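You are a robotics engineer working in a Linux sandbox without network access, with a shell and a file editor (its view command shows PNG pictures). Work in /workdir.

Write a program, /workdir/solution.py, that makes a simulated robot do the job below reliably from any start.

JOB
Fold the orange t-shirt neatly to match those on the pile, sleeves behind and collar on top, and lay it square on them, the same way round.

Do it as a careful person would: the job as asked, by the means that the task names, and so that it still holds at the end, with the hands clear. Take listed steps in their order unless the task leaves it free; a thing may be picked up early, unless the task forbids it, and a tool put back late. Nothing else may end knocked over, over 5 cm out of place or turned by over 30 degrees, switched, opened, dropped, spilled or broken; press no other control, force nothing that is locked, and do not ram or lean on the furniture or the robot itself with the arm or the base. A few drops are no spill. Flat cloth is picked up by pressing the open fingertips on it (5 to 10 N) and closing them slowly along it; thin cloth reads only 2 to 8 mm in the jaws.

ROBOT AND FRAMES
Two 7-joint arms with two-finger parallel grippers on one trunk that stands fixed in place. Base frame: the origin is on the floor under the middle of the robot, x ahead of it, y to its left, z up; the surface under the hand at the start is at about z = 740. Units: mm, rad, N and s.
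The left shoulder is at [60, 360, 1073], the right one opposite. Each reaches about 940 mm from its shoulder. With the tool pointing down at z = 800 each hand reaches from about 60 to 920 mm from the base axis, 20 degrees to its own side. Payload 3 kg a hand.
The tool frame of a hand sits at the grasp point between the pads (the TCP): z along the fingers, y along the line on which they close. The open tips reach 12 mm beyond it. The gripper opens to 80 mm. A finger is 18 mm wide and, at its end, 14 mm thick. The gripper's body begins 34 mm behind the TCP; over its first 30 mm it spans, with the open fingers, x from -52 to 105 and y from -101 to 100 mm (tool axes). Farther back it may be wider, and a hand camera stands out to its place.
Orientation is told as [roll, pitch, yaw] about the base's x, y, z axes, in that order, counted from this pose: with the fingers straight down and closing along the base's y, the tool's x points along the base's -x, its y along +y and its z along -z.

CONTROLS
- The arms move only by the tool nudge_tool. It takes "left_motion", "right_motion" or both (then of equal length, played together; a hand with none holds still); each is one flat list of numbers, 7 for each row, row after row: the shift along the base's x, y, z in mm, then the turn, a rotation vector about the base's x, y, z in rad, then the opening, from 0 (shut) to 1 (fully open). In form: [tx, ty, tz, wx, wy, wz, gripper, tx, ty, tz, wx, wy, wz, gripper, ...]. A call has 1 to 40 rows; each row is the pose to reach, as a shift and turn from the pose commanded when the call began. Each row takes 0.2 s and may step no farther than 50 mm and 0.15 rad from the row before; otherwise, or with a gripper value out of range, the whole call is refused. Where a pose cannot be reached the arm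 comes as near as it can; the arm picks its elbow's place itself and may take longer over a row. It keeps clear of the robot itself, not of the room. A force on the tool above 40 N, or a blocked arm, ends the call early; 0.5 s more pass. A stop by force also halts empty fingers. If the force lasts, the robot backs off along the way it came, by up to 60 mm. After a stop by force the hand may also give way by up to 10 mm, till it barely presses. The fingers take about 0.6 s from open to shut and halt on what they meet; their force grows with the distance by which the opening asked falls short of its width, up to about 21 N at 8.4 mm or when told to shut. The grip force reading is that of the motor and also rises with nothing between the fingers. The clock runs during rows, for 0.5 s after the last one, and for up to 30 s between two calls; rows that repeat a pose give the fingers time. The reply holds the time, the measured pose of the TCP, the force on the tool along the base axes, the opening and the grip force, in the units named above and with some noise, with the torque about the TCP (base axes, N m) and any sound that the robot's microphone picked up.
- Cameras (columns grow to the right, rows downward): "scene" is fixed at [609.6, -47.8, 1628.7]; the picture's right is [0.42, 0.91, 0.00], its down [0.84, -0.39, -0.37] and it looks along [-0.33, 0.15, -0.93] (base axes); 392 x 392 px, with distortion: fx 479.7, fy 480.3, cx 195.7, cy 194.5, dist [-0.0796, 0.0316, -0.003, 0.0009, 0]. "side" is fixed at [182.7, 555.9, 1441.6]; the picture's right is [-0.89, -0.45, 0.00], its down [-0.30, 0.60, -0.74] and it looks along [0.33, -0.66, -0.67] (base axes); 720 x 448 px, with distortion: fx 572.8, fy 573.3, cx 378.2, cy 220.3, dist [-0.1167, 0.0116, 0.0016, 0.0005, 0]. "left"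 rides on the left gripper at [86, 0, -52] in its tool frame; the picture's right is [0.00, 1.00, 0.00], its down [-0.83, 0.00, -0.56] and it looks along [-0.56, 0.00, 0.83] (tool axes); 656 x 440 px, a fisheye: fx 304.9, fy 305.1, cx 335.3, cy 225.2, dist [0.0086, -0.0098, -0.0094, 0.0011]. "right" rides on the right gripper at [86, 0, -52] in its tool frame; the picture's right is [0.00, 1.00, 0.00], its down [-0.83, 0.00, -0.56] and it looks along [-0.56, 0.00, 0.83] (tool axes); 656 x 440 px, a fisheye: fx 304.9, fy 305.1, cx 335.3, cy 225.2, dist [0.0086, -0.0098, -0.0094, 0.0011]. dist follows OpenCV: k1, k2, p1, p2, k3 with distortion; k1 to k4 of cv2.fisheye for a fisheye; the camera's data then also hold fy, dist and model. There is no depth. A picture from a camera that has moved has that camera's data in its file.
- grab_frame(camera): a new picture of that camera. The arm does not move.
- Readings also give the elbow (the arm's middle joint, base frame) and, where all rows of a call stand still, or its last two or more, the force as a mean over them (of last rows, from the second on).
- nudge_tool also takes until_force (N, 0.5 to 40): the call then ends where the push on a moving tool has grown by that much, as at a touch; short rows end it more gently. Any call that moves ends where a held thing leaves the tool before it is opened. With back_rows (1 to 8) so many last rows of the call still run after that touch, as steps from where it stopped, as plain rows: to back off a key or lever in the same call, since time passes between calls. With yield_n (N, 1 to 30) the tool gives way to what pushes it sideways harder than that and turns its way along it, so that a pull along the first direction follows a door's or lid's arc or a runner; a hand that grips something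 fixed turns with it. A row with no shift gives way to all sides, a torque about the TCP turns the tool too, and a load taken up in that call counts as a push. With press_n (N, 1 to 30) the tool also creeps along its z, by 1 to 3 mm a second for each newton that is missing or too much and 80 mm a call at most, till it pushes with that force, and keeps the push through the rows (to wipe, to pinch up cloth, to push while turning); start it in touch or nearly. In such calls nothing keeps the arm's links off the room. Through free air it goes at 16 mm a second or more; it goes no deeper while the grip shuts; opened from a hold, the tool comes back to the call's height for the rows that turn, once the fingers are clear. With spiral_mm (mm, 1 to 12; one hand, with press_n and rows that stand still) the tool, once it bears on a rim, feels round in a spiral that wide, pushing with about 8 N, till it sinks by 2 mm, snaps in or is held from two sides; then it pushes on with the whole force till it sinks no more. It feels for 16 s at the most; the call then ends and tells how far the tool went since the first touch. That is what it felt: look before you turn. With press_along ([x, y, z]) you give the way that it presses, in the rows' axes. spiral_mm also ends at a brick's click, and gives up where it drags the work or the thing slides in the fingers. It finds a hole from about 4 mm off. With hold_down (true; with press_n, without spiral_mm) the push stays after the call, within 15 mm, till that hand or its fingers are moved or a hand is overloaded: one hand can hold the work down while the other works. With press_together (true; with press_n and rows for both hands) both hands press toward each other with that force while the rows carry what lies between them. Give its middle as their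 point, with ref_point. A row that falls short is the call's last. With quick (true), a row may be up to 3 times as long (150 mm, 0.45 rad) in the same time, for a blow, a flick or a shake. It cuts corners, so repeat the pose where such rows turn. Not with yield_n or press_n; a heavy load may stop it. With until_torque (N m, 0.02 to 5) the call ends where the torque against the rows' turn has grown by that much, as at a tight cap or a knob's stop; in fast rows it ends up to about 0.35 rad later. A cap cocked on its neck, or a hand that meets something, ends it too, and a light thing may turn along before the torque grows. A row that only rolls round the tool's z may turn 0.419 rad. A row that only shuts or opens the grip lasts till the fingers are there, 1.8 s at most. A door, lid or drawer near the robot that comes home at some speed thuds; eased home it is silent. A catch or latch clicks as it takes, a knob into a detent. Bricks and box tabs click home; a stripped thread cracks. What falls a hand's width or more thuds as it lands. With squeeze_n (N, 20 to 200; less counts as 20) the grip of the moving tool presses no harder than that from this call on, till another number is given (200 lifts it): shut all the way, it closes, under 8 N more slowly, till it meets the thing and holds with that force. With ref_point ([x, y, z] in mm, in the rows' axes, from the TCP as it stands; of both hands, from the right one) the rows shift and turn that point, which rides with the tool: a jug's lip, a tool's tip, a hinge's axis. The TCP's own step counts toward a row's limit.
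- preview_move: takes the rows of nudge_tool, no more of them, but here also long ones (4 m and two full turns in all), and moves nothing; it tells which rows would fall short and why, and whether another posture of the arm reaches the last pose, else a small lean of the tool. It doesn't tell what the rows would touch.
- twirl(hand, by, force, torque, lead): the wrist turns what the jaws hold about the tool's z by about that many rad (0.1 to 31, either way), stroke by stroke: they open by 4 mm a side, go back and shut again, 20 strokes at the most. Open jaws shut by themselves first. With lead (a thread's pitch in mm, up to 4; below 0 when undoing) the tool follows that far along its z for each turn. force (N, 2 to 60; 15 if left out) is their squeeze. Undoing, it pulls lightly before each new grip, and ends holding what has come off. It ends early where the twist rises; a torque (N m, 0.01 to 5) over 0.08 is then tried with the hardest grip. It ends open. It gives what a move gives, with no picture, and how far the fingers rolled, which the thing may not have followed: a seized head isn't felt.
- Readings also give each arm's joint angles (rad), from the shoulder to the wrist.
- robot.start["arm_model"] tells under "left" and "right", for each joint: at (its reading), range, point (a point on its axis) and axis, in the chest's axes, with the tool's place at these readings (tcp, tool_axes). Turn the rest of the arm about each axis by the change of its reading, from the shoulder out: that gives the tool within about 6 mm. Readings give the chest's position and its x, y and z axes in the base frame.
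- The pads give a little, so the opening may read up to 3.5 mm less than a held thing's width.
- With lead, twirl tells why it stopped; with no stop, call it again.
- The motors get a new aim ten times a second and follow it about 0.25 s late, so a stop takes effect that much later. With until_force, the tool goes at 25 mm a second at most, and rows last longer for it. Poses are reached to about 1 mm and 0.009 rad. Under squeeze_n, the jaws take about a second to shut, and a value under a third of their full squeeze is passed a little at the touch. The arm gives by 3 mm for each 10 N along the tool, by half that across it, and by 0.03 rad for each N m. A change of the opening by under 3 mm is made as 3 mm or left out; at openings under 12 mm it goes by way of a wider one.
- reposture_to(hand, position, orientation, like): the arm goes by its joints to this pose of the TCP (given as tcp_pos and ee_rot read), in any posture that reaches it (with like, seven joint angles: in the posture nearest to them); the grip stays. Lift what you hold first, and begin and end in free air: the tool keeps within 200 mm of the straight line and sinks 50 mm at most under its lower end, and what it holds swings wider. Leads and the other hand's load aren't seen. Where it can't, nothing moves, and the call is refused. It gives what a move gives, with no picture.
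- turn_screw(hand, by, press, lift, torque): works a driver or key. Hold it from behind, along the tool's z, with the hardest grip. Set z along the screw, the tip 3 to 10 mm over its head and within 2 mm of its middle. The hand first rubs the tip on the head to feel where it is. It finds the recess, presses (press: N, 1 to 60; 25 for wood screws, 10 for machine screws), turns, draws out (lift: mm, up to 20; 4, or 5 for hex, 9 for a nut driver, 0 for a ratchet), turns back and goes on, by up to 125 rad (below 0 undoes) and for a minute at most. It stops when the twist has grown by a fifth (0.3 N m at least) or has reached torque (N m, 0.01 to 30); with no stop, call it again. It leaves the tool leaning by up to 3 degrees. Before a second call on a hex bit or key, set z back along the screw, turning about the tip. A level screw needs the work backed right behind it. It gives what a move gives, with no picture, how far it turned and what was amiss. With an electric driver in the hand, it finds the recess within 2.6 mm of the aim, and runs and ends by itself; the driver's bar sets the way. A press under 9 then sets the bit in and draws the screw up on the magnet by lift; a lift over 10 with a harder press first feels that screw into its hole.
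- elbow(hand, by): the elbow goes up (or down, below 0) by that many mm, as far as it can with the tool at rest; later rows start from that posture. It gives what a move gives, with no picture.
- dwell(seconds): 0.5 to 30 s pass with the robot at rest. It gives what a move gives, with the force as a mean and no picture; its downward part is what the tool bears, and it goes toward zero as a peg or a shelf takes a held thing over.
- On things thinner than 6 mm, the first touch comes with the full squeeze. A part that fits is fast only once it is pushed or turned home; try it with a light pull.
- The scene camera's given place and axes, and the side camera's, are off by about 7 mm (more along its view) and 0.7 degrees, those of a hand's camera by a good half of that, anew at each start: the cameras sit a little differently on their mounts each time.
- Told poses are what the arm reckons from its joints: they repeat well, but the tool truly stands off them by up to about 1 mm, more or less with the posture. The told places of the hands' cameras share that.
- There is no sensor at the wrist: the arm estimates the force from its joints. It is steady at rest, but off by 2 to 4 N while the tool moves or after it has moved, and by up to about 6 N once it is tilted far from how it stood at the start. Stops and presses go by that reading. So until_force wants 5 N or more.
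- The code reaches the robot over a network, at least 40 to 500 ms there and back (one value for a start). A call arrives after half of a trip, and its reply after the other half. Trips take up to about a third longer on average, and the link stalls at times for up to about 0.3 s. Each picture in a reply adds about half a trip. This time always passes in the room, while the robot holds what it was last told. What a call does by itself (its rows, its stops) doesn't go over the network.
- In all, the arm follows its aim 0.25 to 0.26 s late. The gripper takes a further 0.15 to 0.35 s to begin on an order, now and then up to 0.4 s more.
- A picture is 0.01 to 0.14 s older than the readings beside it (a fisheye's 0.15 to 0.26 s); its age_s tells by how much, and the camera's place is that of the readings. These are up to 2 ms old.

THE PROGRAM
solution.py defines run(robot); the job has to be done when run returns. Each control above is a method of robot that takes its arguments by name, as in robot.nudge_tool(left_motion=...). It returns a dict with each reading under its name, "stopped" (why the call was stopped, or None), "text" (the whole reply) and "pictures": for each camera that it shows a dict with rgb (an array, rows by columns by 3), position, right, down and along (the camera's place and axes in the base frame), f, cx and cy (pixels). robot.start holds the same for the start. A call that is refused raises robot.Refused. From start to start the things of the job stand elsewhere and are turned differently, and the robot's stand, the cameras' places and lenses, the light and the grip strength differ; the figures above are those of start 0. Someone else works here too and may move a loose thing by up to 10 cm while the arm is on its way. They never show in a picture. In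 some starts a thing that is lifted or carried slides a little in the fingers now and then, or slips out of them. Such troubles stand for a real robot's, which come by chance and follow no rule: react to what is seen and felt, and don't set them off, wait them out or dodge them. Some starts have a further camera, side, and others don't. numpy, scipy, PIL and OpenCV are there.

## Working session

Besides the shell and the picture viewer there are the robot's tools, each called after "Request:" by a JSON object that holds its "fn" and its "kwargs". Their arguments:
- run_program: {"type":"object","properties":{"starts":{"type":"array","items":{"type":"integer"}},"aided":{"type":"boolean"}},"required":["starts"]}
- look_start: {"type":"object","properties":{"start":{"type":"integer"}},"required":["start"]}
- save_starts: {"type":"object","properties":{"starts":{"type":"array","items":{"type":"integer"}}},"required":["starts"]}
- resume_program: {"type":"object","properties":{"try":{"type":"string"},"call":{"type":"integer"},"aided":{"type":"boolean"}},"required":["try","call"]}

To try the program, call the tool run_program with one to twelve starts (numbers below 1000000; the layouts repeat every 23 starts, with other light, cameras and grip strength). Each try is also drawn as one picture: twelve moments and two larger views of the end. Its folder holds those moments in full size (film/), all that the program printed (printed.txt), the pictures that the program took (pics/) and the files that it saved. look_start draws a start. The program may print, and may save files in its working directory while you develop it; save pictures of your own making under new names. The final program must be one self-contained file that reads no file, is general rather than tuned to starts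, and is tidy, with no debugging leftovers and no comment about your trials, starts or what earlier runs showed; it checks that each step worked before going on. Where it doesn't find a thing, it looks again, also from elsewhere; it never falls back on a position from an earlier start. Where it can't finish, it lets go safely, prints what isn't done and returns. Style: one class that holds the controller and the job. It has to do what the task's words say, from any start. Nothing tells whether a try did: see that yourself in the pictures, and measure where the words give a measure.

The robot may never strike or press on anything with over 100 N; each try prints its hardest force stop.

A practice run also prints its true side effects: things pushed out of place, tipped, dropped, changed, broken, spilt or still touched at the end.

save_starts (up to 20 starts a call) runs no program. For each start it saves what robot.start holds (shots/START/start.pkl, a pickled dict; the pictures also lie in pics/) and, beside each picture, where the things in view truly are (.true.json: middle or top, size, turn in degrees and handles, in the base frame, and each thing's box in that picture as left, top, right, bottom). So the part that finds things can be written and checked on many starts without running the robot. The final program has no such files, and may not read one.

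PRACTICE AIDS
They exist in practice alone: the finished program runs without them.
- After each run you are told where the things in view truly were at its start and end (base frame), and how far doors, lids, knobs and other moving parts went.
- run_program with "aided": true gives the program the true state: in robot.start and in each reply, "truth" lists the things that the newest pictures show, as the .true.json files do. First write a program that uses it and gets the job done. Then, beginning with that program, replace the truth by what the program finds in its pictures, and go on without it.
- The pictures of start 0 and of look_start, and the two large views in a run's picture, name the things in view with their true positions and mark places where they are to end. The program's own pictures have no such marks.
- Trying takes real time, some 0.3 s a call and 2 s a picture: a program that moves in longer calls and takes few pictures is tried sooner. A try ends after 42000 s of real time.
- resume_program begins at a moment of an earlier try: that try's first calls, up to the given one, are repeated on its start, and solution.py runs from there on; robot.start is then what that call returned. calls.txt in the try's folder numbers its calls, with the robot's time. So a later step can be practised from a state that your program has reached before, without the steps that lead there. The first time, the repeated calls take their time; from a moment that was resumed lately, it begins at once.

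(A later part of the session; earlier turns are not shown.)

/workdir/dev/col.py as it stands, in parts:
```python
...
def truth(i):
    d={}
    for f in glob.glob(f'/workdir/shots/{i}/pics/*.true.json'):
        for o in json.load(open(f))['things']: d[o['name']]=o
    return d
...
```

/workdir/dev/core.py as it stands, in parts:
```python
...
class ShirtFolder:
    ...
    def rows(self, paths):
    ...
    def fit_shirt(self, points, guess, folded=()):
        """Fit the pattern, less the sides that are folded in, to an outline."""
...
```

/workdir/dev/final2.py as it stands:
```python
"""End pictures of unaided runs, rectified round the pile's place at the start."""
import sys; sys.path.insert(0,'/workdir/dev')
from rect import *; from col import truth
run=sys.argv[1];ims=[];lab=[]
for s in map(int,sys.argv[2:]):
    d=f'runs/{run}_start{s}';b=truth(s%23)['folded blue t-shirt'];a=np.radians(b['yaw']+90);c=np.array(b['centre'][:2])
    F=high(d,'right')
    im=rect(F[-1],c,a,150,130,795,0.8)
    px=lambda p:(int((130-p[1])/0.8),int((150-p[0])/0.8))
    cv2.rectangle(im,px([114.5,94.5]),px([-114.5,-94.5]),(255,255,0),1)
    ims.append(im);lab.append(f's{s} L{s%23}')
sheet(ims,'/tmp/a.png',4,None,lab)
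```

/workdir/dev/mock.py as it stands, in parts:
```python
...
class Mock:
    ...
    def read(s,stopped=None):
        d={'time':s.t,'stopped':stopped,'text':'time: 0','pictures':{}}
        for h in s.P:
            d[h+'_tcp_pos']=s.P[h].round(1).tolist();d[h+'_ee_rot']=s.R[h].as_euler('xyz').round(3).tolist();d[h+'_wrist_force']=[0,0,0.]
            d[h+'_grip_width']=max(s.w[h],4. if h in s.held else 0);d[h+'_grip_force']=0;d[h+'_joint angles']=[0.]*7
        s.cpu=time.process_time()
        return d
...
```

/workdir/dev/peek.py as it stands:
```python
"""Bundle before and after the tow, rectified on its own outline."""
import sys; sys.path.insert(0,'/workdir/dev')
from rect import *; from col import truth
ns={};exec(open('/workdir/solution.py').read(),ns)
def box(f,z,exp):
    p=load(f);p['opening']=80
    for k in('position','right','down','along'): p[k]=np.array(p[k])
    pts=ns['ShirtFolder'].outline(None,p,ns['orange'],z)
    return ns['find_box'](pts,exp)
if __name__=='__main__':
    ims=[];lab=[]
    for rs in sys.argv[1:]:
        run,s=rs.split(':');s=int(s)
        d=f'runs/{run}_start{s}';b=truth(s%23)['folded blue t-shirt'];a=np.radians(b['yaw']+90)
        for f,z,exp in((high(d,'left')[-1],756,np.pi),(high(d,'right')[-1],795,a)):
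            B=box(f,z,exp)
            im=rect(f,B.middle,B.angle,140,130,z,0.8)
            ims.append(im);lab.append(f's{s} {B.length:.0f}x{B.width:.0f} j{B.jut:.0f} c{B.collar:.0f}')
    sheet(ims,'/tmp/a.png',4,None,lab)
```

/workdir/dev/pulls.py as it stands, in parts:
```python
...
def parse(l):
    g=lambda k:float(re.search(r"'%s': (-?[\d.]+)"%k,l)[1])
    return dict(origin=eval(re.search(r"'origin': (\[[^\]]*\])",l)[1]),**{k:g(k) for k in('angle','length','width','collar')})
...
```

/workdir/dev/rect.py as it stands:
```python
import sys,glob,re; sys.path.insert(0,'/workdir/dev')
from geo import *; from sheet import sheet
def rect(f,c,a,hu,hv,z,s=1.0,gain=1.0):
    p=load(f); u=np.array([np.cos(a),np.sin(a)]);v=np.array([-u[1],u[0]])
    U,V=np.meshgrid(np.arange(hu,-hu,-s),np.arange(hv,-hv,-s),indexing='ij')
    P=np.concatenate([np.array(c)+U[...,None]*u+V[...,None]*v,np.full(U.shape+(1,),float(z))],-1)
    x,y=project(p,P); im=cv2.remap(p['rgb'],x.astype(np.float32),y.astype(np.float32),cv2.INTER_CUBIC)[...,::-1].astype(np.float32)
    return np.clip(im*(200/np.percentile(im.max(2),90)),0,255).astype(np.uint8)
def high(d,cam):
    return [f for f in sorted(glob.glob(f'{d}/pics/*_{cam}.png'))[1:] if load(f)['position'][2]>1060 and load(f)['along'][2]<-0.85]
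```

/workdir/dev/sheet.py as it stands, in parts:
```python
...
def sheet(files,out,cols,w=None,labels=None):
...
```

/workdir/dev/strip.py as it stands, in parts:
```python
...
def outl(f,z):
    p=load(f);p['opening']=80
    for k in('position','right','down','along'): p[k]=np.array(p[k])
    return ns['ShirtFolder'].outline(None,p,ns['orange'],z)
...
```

```bash
cd /workdir; python3 dev/peek2.py 033; python3 dev/strip.py 033 | tail -16; python3 dev/edges.py 033; python3 dev/final2.py 033 477 464 480 486 499 474 472 475 481 479 470 460
```

```text
033 460 L0 pre L/R  2.5 22.0  collar  16 | post L/R  1.0  5.5 collar   3  size 222x182
033 464 L4 pre L/R  1.0 15.0  collar  12 | post L/R  0.0  4.5 collar   0  size 223x182
033 470 L10 pre L/R  2.0  3.5  collar   1 | post L/R  1.5  2.0 collar   1  size 228x178
033 472 L12 pre L/R  1.0 15.0  collar   9 | post L/R  1.5  6.5 collar  -1  size 225x184
033 474 L14 pre L/R 13.0  6.5  collar  -4 | post L/R 14.0  4.5 collar  -6  size 228x191
033 475 L15 pre L/R  2.0  9.5  collar   5 | post L/R  0.5  6.0 collar   3  size 226x196
033 477 L17 pre L/R  2.5  2.0  collar  -5 | post L/R  3.5  1.5 collar  -5  size 226x190
033 479 L19 pre L/R  2.0  8.0  collar  -0 | post L/R  7.5  1.0 collar  -9  size 230x189
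033 480 L20 pre L/R  3.0 14.0  collar  10 | post L/R  1.0  2.0 collar   3  size 231x189
033 481 L21 pre L/R  1.5 12.5  collar   5 | post L/R  3.0  1.5 collar  -1  size 227x187
033 486 L3 pre L/R  1.5 11.5  collar   8 | post L/R  1.5  5.0 collar  -1  size 227x186
033 499 L16 pre L/R  3.0  9.0  collar  10 | post L/R  2.0  3.5 collar   4  size 234x189
mean [ 2.9 10.7  3.1  3.6]
033 460 strip 173 178 180 178 174 | pre fold/top 183 164 | post 176 177 | step pre   0  23 post   2   7
033 464 strip 180 183 182 183 180 | pre fold/top 181 176 | post 176 189 | step pre   0  15 post   0   4
033 470 strip 177 176 175 178 177 | pre fold/top 182 173 | post 179 176 | step pre   2   4 post   3   2
033 472 strip 176 178 179 176 171 | pre fold/top 183 165 | post 183 179 | step pre   1  14 post   2   7
033 474 strip 185 184 182 184 170 | pre fold/top 191 161 | post 188 172 | step pre  15  11 post  16   9
033 475 strip 172 180 180 182 182 | pre fold/top 185 176 | post 191 195 | step pre   0  11 post   1   7
033 477 strip 178 183 184 184 179 | pre fold/top 189 174 | post 185 181 | step pre   8   4 post   8   3
033 479 strip 178 179 181 183 183 | pre fold/top 188 180 | post 177 185 | step pre   4   8 post  11   1
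033 480 strip 175 177 179 184 184 | pre fold/top 184 174 | post 185 189 | step pre   3  15 post   1   3
033 481 strip 181 181 184 181 175 | pre fold/top 191 167 | post 189 181 | step pre   4  18 post   4   4
033 486 strip 177 181 182 183 175 | pre fold/top 186 167 | post 187 181 | step pre   2  12 post   2   6
033 499 strip 170 177 179 179 178 | pre fold/top 184 171 | post 184 182 | step pre   5  14 post   4   6
mean [176.9 179.8 180.5 181.2 177.3 185.8 170.6 183.3 182.2   3.6  12.4   4.4
   4.8]
sd   [4.  2.5 2.5 2.6 4.3 3.2 5.6 5.1 6.2 4.  5.2 4.6 2.3]
033 460 extent diff [-10.   3.   1.  13.] worst corner 17 turn 3.1 size diff 8 8
033 464 extent diff [-3. 13. -7.  9.] worst corner 17 turn -5.0 size diff 6 5
033 470 extent diff [-4. 10. -0.  8.] worst corner 14 turn -1.7 size diff 16 6
033 472 extent diff [-15.  -3.  -1.  12.] worst corner 16 turn 3.6 size diff 6 6
033 474 extent diff [-7.  4. -4. 13.] worst corner 14 turn 2.0 size diff 10 14
033 475 extent diff [  1.  12. -18.  10.] worst corner 24 turn -6.6 size diff 3 15
033 477 extent diff [ -3.   9. -18.   2.] worst corner 24 turn -5.2 size diff 8 13
033 479 extent diff [-11.   9.  -4.  14.] worst corner 17 turn 3.6 size diff 15 14
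033 480 extent diff [-14.   8.  -1.  19.] worst corner 22 turn 4.2 size diff 14 12
033 481 extent diff [-10.   1.  -3.   7.] worst corner 11 turn -0.5 size diff 11 11
033 486 extent diff [-2.  5. -6. -0.] worst corner 6 turn -0.1 size diff 7 7
033 499 extent diff [-10.   5.  -2.   9.] worst corner 12 turn 1.8 size diff 15 10
```

View /tmp/a.png

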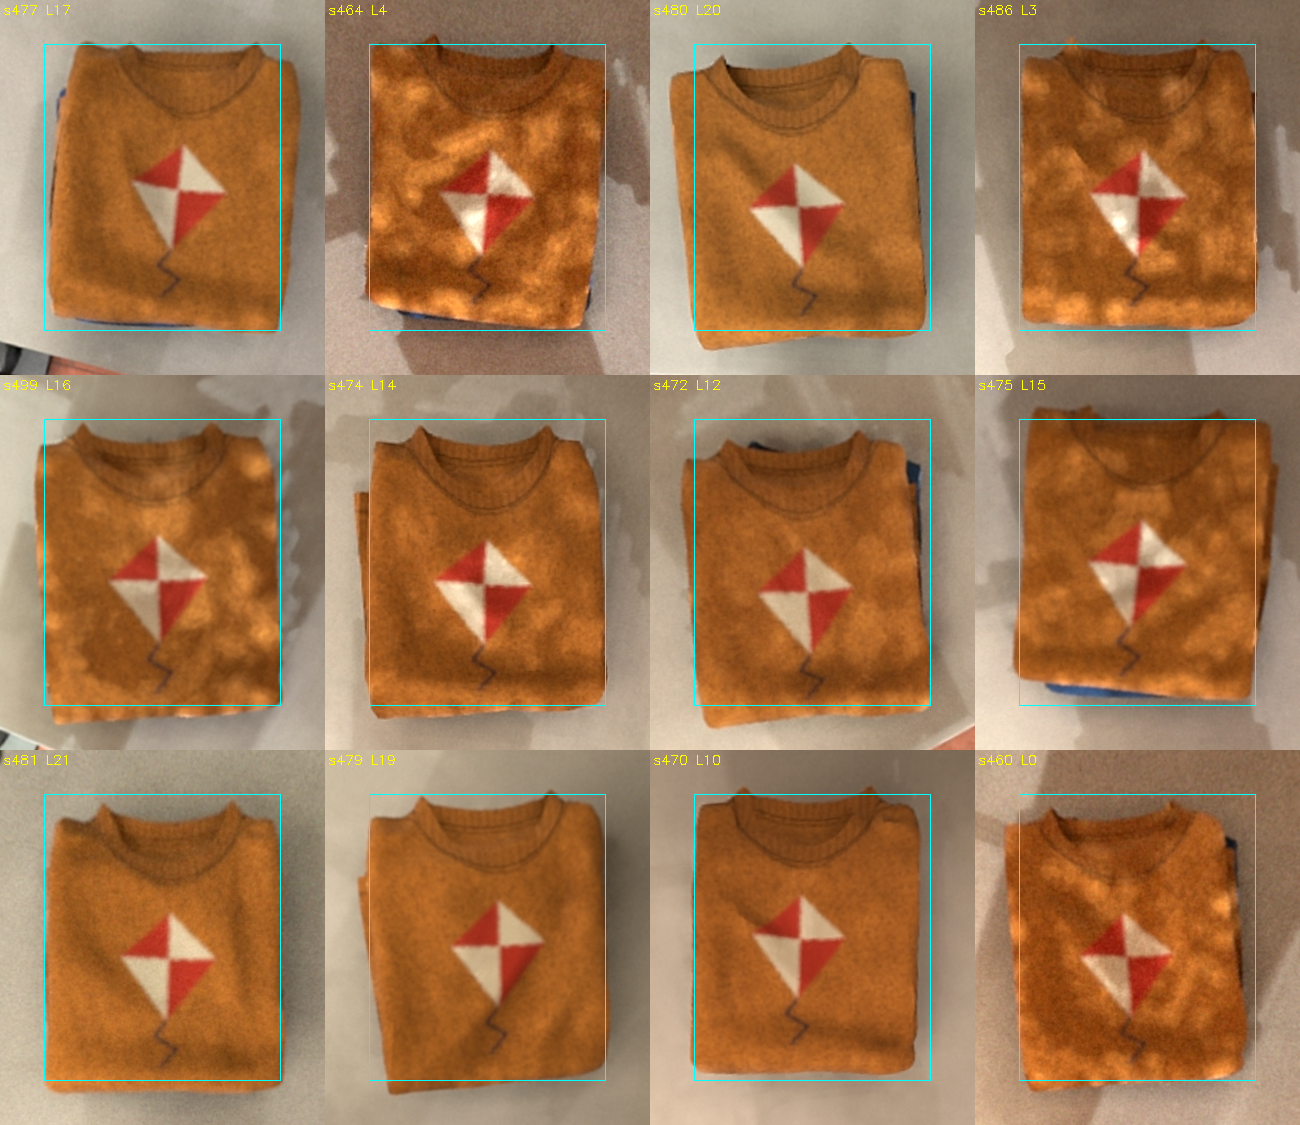

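```bash
cd /workdir; cat > dev/oneside.py <<'E'
import sys; sys.path.insert(0,'/workdir/dev')
from strip import *
from types import SimpleNamespace as N
ims=[];lab=[];rows=[]
show=sys.argv[1].split(',')
for run in sys.argv[2:]:
  for d in sorted(glob.glob(f'runs/{run}_start*')):
    s=int(d.split('start')[1]);o=truth(s%23)['orange t-shirt'];k=np.array(o['own_corners'])[:,:2];O=(k[0]+k[1])/2;ax=np.array(o['neck'][:2])-O;a=np.arctan2(ax[1],ax[0]);G=ns['frame'](O,a)
    for f in high(d,'left'):
        P=outl(f,744)
        if P is None: continue
        u,v=G.local(P).T
        if v.min()<-200 and v.max()<150:F=f;PP=P
    sh=ns['ShirtFolder'].fit_shirt(N(scale=None),PP,G,(1,));u,v=sh.local(PP).T
    c=[v[abs(u-x)<6].max()/sh.scale for x in(12,200,300,380,415)]
    rows.append([int(run),s,s%23,O[0],O[1],np.degrees(a),*c])
    if str(s) in show: ims.append(rect(F,sh.world([330,0]),sh.angle,135,135,744,0.9));lab.append(f'{s} L{s%23}')
R=np.array(rows);np.set_printoptions(suppress=True,linewidth=200,precision=0)
print('run s L x y ang | crease at u=12 200 300 380 415')
for r in np.unique(R[:,0]): print(int(r),'mean',R[R[:,0]==r,6:].mean(0),'sd',R[R[:,0]==r,6:].std(0))
print(R[np.argsort(R[:,-1])][:14])
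sheet(ims,'/tmp/a.png',4,None,lab)
E
python3 dev/oneside.py 474,428,441,453,430,434,481,472,451,464,470,480 028 029 030 031 032 033
```

```text
run s L x y ang | crease at u=12 200 300 380 415
28 mean [87. 91. 91. 89. 88.] sd [3. 2. 2. 3. 4.]
29 mean [83. 91. 94. 94. 92.] sd [2. 2. 2. 3. 4.]
30 mean [83. 92. 94. 93. 92.] sd [2. 2. 3. 5. 6.]
31 mean [80. 88. 91. 91. 90.] sd [2. 1. 1. 3. 4.]
32 mean [80. 89. 92. 92. 91.] sd [2. 3. 3. 4. 5.]
33 mean [84. 91. 94. 92. 91.] sd [2. 2. 2. 4. 5.]
[[ 32. 441.   4. 248.  -2.   9.  76.  83.  85.  79.  75.]
 [ 30. 428.  14. 275. -83.  12.  78.  86.  87.  80.  76.]
 [ 31. 476.  16. 260.  31.   5.  82.  88.  89.  84.  78.]
 [ 28. 396.   5. 324. -14.  14.  87.  89.  87.  84.  82.]
 [ 29. 430.  16. 260.  31.   5.  85.  90.  92.  91.  83.]
 [ 28. 403.  12. 274.  10.   1.  83.  86.  86.  84.  83.]
 [ 33. 474.  14. 275. -83.  12.  83.  87.  90.  87.  83.]
 [ 28. 405.  14. 275. -83.  12.  93.  94.  93.  86.  84.]
 [ 30. 453.  16. 260.  31.   5.  86.  92.  92.  88.  84.]
 [ 31. 456.  19. 273.  -2.   6.  83.  88.  90.  87.  84.]
 [ 33. 460.   0. 268. 116.  -2.  83.  91.  93.  88.  86.]
 [ 29. 431.  17. 323. -58.  19.  82.  89.  92.  89.  87.]
 [ 33. 486.   3. 324. -36.   9.  84.  90.  93.  89.  87.]
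 [ 30. 436.  22. 321. 166.  -3.  85.  89.  93.  90.  87.]]
```

View /tmp/a.png

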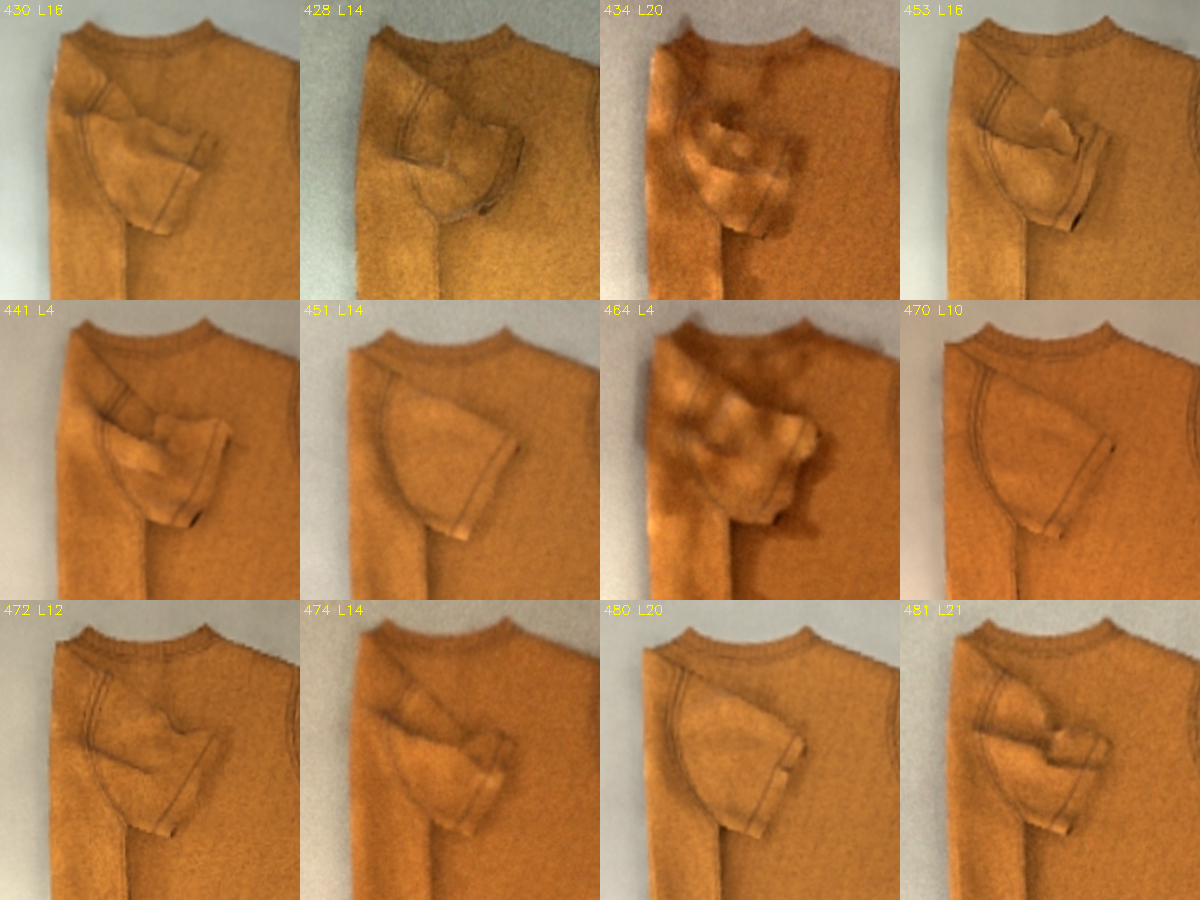

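Request:
{"fn": "run_program", "kwargs": {"starts": [461,462,465,466,467,468,469,471,473,478,482,500], "aided": false}}

```text
start 461: the program ran to its end; ended at 140 s after 69 calls; force stops 0; side effects: none; picture: runs/034_start461/film.png
truly, at the start (base frame, mm): orange t-shirt middle [594.0, 85.0, 742.0], its own corners (two of the hem, then the upper outer ends) [[388.0, -112.0, 742.0], [342.0, 218.0, 742.0], [672.0, 351.0, 743.0], [743.0, -149.0, 743.0]], the middle of its top edge [795.0, 113.0, 742.0], 100% lying open; folded blue t-shirt middle [568.0, -337.0, 771.0], turned -92.0 degrees; folded green t-shirt middle [578.0, -336.0, 750.0], turned -95.0 degrees
truly, at the end (base frame, mm): orange t-shirt middle [557.0, -332.0, 794.0], its own corners (two of the hem, then the upper outer ends) [[629.0, -315.0, 789.0], [632.0, -368.0, 790.0], [600.0, -276.0, 800.0], [604.0, -385.0, 791.0]], the middle of its top edge [677.0, -326.0, 783.0], 28% lying open; folded blue t-shirt middle [568.0, -337.0, 771.0], turned -92.0 degrees; folded green t-shirt middle [578.0, -336.0, 750.0], turned -95.0 degrees
The shirt lies folded on the pile.

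start 462: the program ran to its end; ended at 183 s after 76 calls; force stops 0; side effects: none; picture: runs/034_start462/film.png
truly, at the start (base frame, mm): orange t-shirt middle [537.0, 111.0, 742.0], its own corners (two of the hem, then the upper outer ends) [[314.0, -68.0, 742.0], [297.0, 265.0, 742.0], [639.0, 368.0, 743.0], [664.0, -135.0, 743.0]], the middle of its top edge [740.0, 121.0, 742.0], 100% lying open; folded blue t-shirt middle [422.0, -352.0, 771.0], turned -88.0 degrees; folded green t-shirt middle [432.0, -348.0, 750.0], turned -91.0 degrees
truly, at the end (base frame, mm): orange t-shirt middle [408.0, -353.0, 793.0], its own corners (two of the hem, then the upper outer ends) [[481.0, -327.0, 790.0], [485.0, -401.0, 790.0], [442.0, -299.0, 796.0], [453.0, -399.0, 790.0]], the middle of its top edge [528.0, -350.0, 783.0], 30% lying open; folded blue t-shirt middle [422.0, -352.0, 771.0], turned -88.0 degrees; folded green t-shirt middle [432.0, -348.0, 750.0], turned -91.0 degrees
The shirt lies folded on the pile.

start 465: the program ran to its end; ended at 122 s after 67 calls; force stops 0; side effects: none; picture: runs/034_start465/film.png
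truly, at the start (base frame, mm): orange t-shirt middle [548.0, 44.0, 742.0], its own corners (two of the hem, then the upper outer ends) [[365.0, -175.0, 742.0], [282.0, 147.0, 742.0], [596.0, 317.0, 743.0], [722.0, -172.0, 743.0]], the middle of its top edge [744.0, 94.0, 742.0], 100% lying open; folded blue t-shirt middle [556.0, -402.0, 771.0], turned -62.0 degrees; folded green t-shirt middle [563.0, -397.0, 750.0], turned -65.0 degrees
truly, at the end (base frame, mm): orange t-shirt middle [546.0, -407.0, 793.0], its own corners (two of the hem, then the upper outer ends) [[608.0, -363.0, 790.0], [638.0, -404.0, 790.0], [548.0, -341.0, 797.0], [600.0, -434.0, 791.0]], the middle of its top edge [647.0, -348.0, 783.0], 29% lying open; folded blue t-shirt middle [556.0, -402.0, 771.0], turned -62.0 degrees; folded green t-shirt middle [563.0, -397.0, 750.0], turned -65.0 degrees
The shirt lies folded on the pile.

start 466: the program ran to its end; ended at 147 s after 73 calls; force stops 0; side effects: none; picture: runs/034_start466/film.png
truly, at the start (base frame, mm): orange t-shirt middle [549.0, 120.0, 742.0], its own corners (two of the hem, then the upper outer ends) [[316.0, -45.0, 742.0], [319.0, 288.0, 742.0], [666.0, 371.0, 743.0], [662.0, -133.0, 743.0]], the middle of its top edge [752.0, 118.0, 742.0], 100% lying open; folded blue t-shirt middle [399.0, -344.0, 771.0], turned -78.0 degrees; folded green t-shirt middle [409.0, -332.0, 750.0], turned -81.0 degrees
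truly, at the end (base frame, mm): orange t-shirt middle [379.0, -339.0, 793.0], its own corners (two of the hem, then the upper outer ends) [[446.0, -299.0, 790.0], [466.0, -357.0, 791.0], [403.0, -274.0, 800.0], [433.0, -379.0, 791.0]], the middle of its top edge [489.0, -295.0, 783.0], 29% lying open; folded blue t-shirt middle [399.0, -344.0, 771.0], turned -78.0 degrees; folded green t-shirt middle [409.0, -332.0, 750.0], turned -81.0 degrees
The shirt lies folded on the pile.

start 467: the program ran to its end; ended at 130 s after 70 calls; force stops 0; side effects: none; picture: runs/034_start467/film.png
truly, at the start (base frame, mm): orange t-shirt middle [574.0, 95.0, 742.0], its own corners (two of the hem, then the upper outer ends) [[335.0, -60.0, 742.0], [351.0, 272.0, 742.0], [701.0, 341.0, 743.0], [677.0, -163.0, 743.0]], the middle of its top edge [777.0, 85.0, 742.0], 100% lying open; folded blue t-shirt middle [525.0, -375.0, 771.0], turned -66.0 degrees; folded green t-shirt middle [533.0, -369.0, 750.0], turned -68.0 degrees
truly, at the end (base frame, mm): orange t-shirt middle [515.0, -378.0, 793.0], its own corners (two of the hem, then the upper outer ends) [[572.0, -328.0, 789.0], [596.0, -381.0, 792.0], [533.0, -318.0, 796.0], [560.0, -404.0, 790.0]], the middle of its top edge [622.0, -322.0, 783.0], 29% lying open; folded blue t-shirt middle [525.0, -375.0, 771.0], turned -66.0 degrees; folded green t-shirt middle [533.0, -369.0, 750.0], turned -68.0 degrees
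The shirt lies folded on the pile.

start 468: the program ran to its end; ended at 165 s after 70 calls; force stops 0; side effects: none; picture: runs/034_start468/film.png
truly, at the start (base frame, mm): orange t-shirt middle [569.0, -68.0, 742.0], its own corners (two of the hem, then the upper outer ends) [[352.0, -253.0, 742.0], [325.0, 79.0, 742.0], [663.0, 192.0, 743.0], [704.0, -311.0, 743.0]], the middle of its top edge [771.0, -52.0, 742.0], 100% lying open; folded blue t-shirt middle [601.0, -464.0, 771.0], turned -65.0 degrees; folded green t-shirt middle [608.0, -458.0, 750.0], turned -68.0 degrees
truly, at the end (base frame, mm): orange t-shirt middle [586.0, -466.0, 793.0], its own corners (two of the hem, then the upper outer ends) [[646.0, -421.0, 791.0], [660.0, -445.0, 791.0], [593.0, -401.0, 796.0], [656.0, -485.0, 791.0]], the middle of its top edge [692.0, -415.0, 783.0], 29% lying open; folded blue t-shirt middle [601.0, -464.0, 771.0], turned -65.0 degrees; folded green t-shirt middle [608.0, -458.0, 750.0], turned -68.0 degrees
The shirt lies folded on the pile.

start 469: the program ran to its end; ended at 138 s after 69 calls; force stops 0; side effects: none; picture: runs/034_start469/film.png
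truly, at the start (base frame, mm): orange t-shirt middle [582.0, 53.0, 742.0], its own corners (two of the hem, then the upper outer ends) [[406.0, -172.0, 742.0], [313.0, 148.0, 742.0], [622.0, 327.0, 743.0], [763.0, -157.0, 743.0]], the middle of its top edge [777.0, 110.0, 742.0], 100% lying open; folded blue t-shirt middle [559.0, -418.0, 771.0], turned -92.0 degrees; folded green t-shirt middle [569.0, -418.0, 750.0], turned -95.0 degrees
truly, at the end (base frame, mm): orange t-shirt middle [544.0, -419.0, 793.0], its own corners (two of the hem, then the upper outer ends) [[622.0, -395.0, 790.0], [627.0, -456.0, 796.0], [583.0, -356.0, 797.0], [576.0, -483.0, 791.0]], the middle of its top edge [659.0, -420.0, 783.0], 27% lying open; folded blue t-shirt middle [559.0, -418.0, 771.0], turned -92.0 degrees; folded green t-shirt middle [569.0, -418.0, 750.0], turned -95.0 degrees
The shirt lies folded on the pile.

start 471: the program ran to its end; ended at 142 s after 71 calls; force stops 0; side effects: none; picture: runs/034_start471/film.png
truly, at the start (base frame, mm): orange t-shirt middle [498.0, 36.0, 742.0], its own corners (two of the hem, then the upper outer ends) [[294.0, -164.0, 742.0], [244.0, 166.0, 742.0], [573.0, 303.0, 743.0], [650.0, -196.0, 743.0]], the middle of its top edge [698.0, 67.0, 742.0], 100% lying open; folded blue t-shirt middle [379.0, -379.0, 771.0], turned -89.0 degrees; folded green t-shirt middle [389.0, -375.0, 750.0], turned -91.0 degrees
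truly, at the end (base frame, mm): orange t-shirt middle [367.0, -375.0, 793.0], its own corners (two of the hem, then the upper outer ends) [[443.0, -359.0, 790.0], [452.0, -406.0, 790.0], [402.0, -317.0, 800.0], [415.0, -424.0, 791.0]], the middle of its top edge [483.0, -368.0, 783.0], 27% lying open; folded blue t-shirt middle [379.0, -379.0, 771.0], turned -89.0 degrees; folded green t-shirt middle [389.0, -375.0, 750.0], turned -91.0 degrees
The shirt lies folded on the pile.

start 473: the program ran to its end; ended at 156 s after 74 calls; force stops 0; side effects: none; picture: runs/034_start473/film.png
truly, at the start (base frame, mm): orange t-shirt middle [489.0, 11.0, 742.0], its own corners (two of the hem, then the upper outer ends) [[282.0, -185.0, 742.0], [237.0, 144.0, 742.0], [568.0, 277.0, 743.0], [637.0, -223.0, 743.0]], the middle of its top edge [690.0, 39.0, 742.0], 100% lying open; folded blue t-shirt middle [456.0, -445.0, 771.0], turned -115.0 degrees; folded green t-shirt middle [465.0, -440.0, 750.0], turned -118.0 degrees
truly, at the end (base frame, mm): orange t-shirt middle [451.0, -429.0, 793.0], its own corners (two of the hem, then the upper outer ends) [[522.0, -448.0, 789.0], [501.0, -500.0, 791.0], [499.0, -398.0, 801.0], [469.0, -492.0, 791.0]], the middle of its top edge [563.0, -478.0, 783.0], 29% lying open; folded blue t-shirt middle [456.0, -445.0, 771.0], turned -115.0 degrees; folded green t-shirt middle [465.0, -440.0, 750.0], turned -118.0 degrees
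The shirt lies folded on the pile.

start 478: the program ran to its end; ended at 142 s after 68 calls; force stops 0; side effects: none; picture: runs/034_start478/film.png
truly, at the start (base frame, mm): orange t-shirt middle [573.0, -57.0, 742.0], its own corners (two of the hem, then the upper outer ends) [[367.0, -254.0, 742.0], [320.0, 75.0, 742.0], [651.0, 209.0, 743.0], [722.0, -291.0, 743.0]], the middle of its top edge [774.0, -28.0, 742.0], 100% lying open; folded blue t-shirt middle [605.0, -445.0, 771.0], turned -92.0 degrees; folded green t-shirt middle [615.0, -444.0, 750.0], turned -95.0 degrees
truly, at the end (base frame, mm): orange t-shirt middle [599.0, -447.0, 793.0], its own corners (two of the hem, then the upper outer ends) [[675.0, -435.0, 790.0], [679.0, -490.0, 790.0], [642.0, -394.0, 798.0], [639.0, -501.0, 791.0]], the middle of its top edge [716.0, -453.0, 783.0], 28% lying open; folded blue t-shirt middle [605.0, -445.0, 771.0], turned -92.0 degrees; folded green t-shirt middle [615.0, -444.0, 750.0], turned -95.0 degrees
The shirt lies folded on the pile.

start 482: the program ran to its end; ended at 159 s after 73 calls; force stops 0; side effects: none; picture: runs/034_start482/film.png
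truly, at the start (base frame, mm): orange t-shirt middle [552.0, 154.0, 742.0], its own corners (two of the hem, then the upper outer ends) [[312.0, 0.0, 742.0], [330.0, 333.0, 742.0], [681.0, 399.0, 743.0], [653.0, -104.0, 743.0]], the middle of its top edge [755.0, 143.0, 742.0], 100% lying open; folded blue t-shirt middle [567.0, -346.0, 771.0], turned -100.0 degrees; folded green t-shirt middle [577.0, -348.0, 750.0], turned -103.0 degrees
truly, at the end (base frame, mm): orange t-shirt middle [555.0, -351.0, 793.0], its own corners (two of the hem, then the upper outer ends) [[623.0, -352.0, 791.0], [608.0, -412.0, 791.0], [614.0, -314.0, 798.0], [576.0, -395.0, 790.0]], the middle of its top edge [677.0, -377.0, 783.0], 30% lying open; folded blue t-shirt middle [567.0, -346.0, 771.0], turned -100.0 degrees; folded green t-shirt middle [577.0, -348.0, 750.0], turned -103.0 degrees
The shirt lies folded on the pile.

start 500: the program ran to its end; ended at 152 s after 72 calls; force stops 0; side effects: none; picture: runs/034_start500/film.png
truly, at the start (base frame, mm): orange t-shirt middle [542.0, 16.0, 742.0], its own corners (two of the hem, then the upper outer ends) [[377.0, -216.0, 742.0], [269.0, 99.0, 742.0], [569.0, 292.0, 743.0], [732.0, -185.0, 743.0]], the middle of its top edge [734.0, 82.0, 742.0], 100% lying open; folded blue t-shirt middle [376.0, -429.0, 771.0], turned -75.0 degrees; folded green t-shirt middle [386.0, -417.0, 750.0], turned -78.0 degrees
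truly, at the end (base frame, mm): orange t-shirt middle [362.0, -426.0, 793.0], its own corners (two of the hem, then the upper outer ends) [[426.0, -383.0, 790.0], [440.0, -420.0, 791.0], [386.0, -362.0, 796.0], [408.0, -463.0, 790.0]], the middle of its top edge [474.0, -393.0, 783.0], 29% lying open; folded blue t-shirt middle [376.0, -429.0, 771.0], turned -75.0 degrees; folded green t-shirt middle [386.0, -417.0, 750.0], turned -78.0 degrees
The shirt lies folded on the pile.
```

```bash
cd /workdir; python3 dev/peek2.py 034; python3 dev/edges.py 034; python3 dev/final2.py 034 461 462 465 466 467 468 469 471 473 478 482 500; cmp solution.py runs/034_start500/solution.py && cmp solution.py runs/033_start477/solution.py && echo "file is the one tested in 033 and 034"; grep -nE "open\(|pickle|imwrite|truth|aided|np\.(load|save)|TODO" solution.py; grep -n "print(" solution.py
```

```text
034 461 L1 pre L/R  3.0  4.5  collar   9 | post L/R  2.0  2.5 collar   4  size 235x188
034 462 L2 pre L/R  3.0 14.0  collar  12 | post L/R  1.0  2.5 collar   2  size 221x184
034 465 L5 pre L/R  1.0 18.5  collar  10 | post L/R  1.0  5.5 collar   4  size 220x185
034 466 L6 pre L/R  1.5  9.5  collar  11 | post L/R  2.0  2.5 collar   6  size 226x186
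034 467 L7 pre L/R  3.0  8.5  collar   9 | post L/R  1.5  7.5 collar   3  size 239x196
034 468 L8 pre L/R  1.0  4.0  collar   4 | post L/R  1.0  1.5 collar  -2  size 220x179
034 469 L9 pre L/R  1.5  7.5  collar   8 | post L/R  9.0  0.5 collar  -3  size 221x177
034 471 L11 pre L/R  5.5  8.5  collar   6 | post L/R  2.5  2.0 collar  -2  size 223x183
034 473 L13 pre L/R  4.0 16.5  collar  13 | post L/R  2.0  9.5 collar   1  size 223x184
034 478 L18 pre L/R  2.5  6.5  collar   7 | post L/R  1.0  2.0 collar  -3  size 225x190
034 482 L22 pre L/R  2.0 12.0  collar   8 | post L/R  2.0  2.5 collar   1  size 234x193
034 500 L17 pre L/R  1.5  2.0  collar  -0 | post L/R  1.5  2.5 collar   1  size 226x186
mean [2.5 9.3 2.2 3.4]
034 461 extent diff [-2. 14. -1. 11.] worst corner 16 turn 3.0 size diff 13 7
034 462 extent diff [-7.  7. -9.  6.] worst corner 12 turn -1.6 size diff 12 14
034 465 extent diff [-1.  9. -5.  5.] worst corner 8 turn 1.0 size diff 7 11
034 466 extent diff [-17.   5.  -1.  21.] worst corner 27 turn 6.9 size diff 11 10
034 467 extent diff [-2. 16. -6.  8.] worst corner 17 turn 1.7 size diff 16 14
034 468 extent diff [-5.  4. -2.  9.] worst corner 11 turn 2.5 size diff 10 7
034 469 extent diff [-8.  2. -2.  3.] worst corner 9 turn 2.7 size diff 7 2
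034 471 extent diff [-2.  8. -2. 10.] worst corner 15 turn 3.3 size diff 8 8
034 473 extent diff [-3. 13.  3. 15.] worst corner 17 turn 0.3 size diff 14 12
034 478 extent diff [  1.   8. -10.   0.] worst corner 11 turn -1.3 size diff 4 10
034 482 extent diff [ -9.  16. -17.   3.] worst corner 23 turn -4.1 size diff 17 15
034 500 extent diff [-8.  8.  1. 11.] worst corner 13 turn 1.5 size diff 11 10
file is the one tested in 033 and 034
887:            print(f"The top shirt of the pile has shifted by {np.linalg.norm(fit.x[:2]):.0f} mm.")
925:                print(f"Not done: the shirt is not {outcome}: {trouble}.")
928:        print("The shirt lies folded on the pile.")
```

View /tmp/a.png

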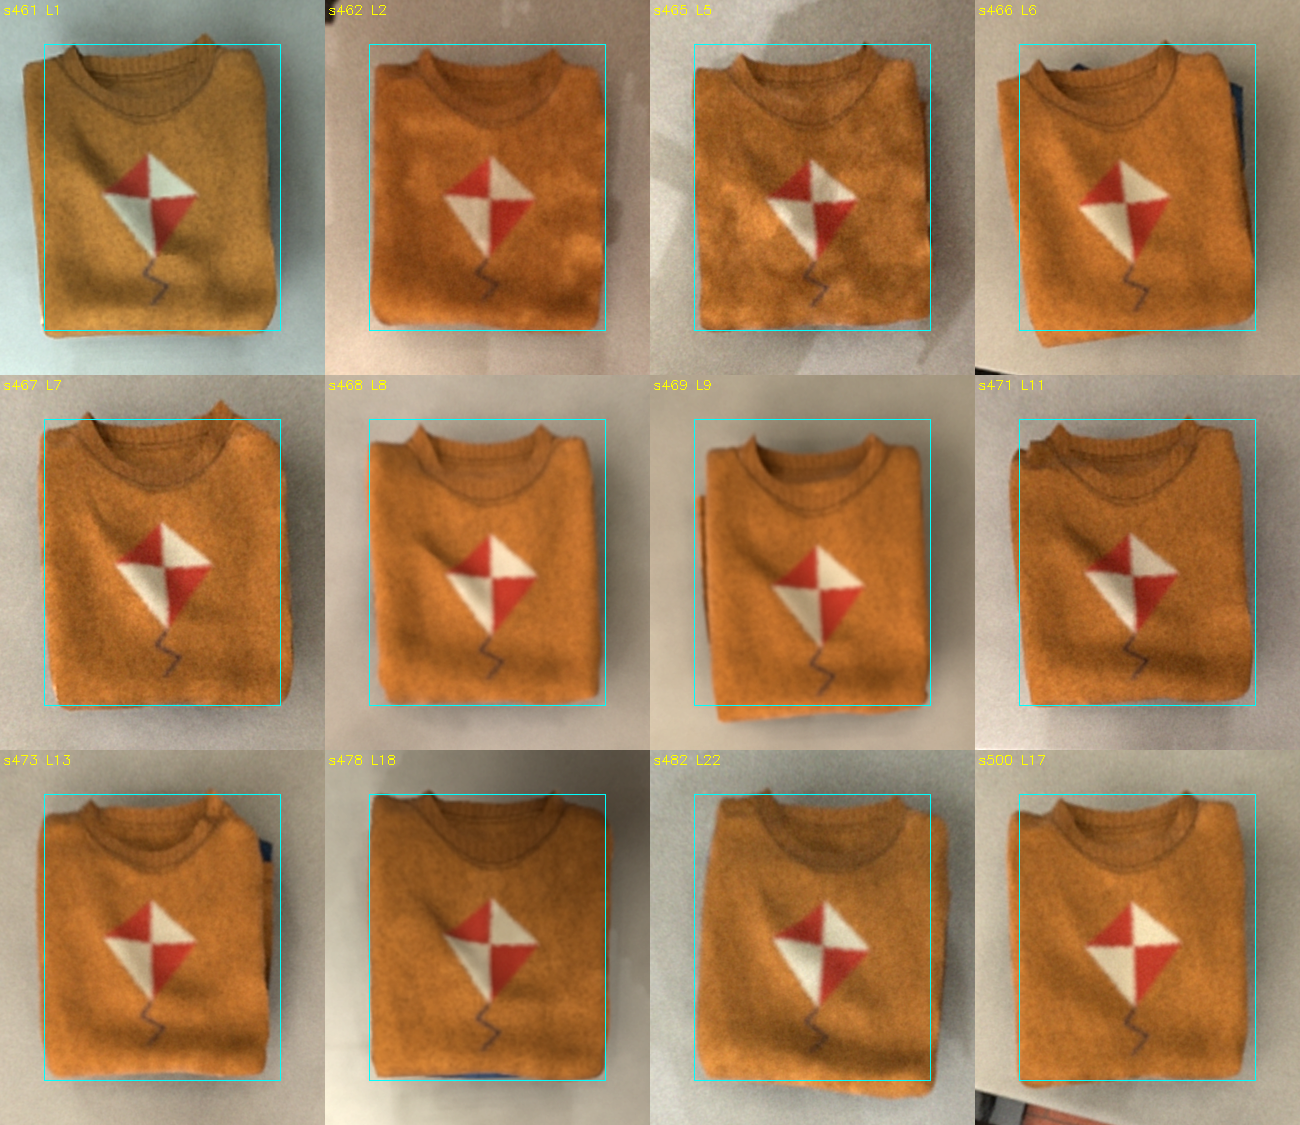

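```bash
cd /workdir && cmp solution.py dev/core_r12.py && echo identical && python -c "import ast;ast.parse(open('solution.py').read());print('parses')" && wc -l solution.py && grep -nE "open\(|np\.load|pickle|imread|imwrite|truth" solution.py; ls -d */ | head -30
```

```text
identical
parses
932 solution.py
dev/
pics/
runs/
shots/
start0/
```

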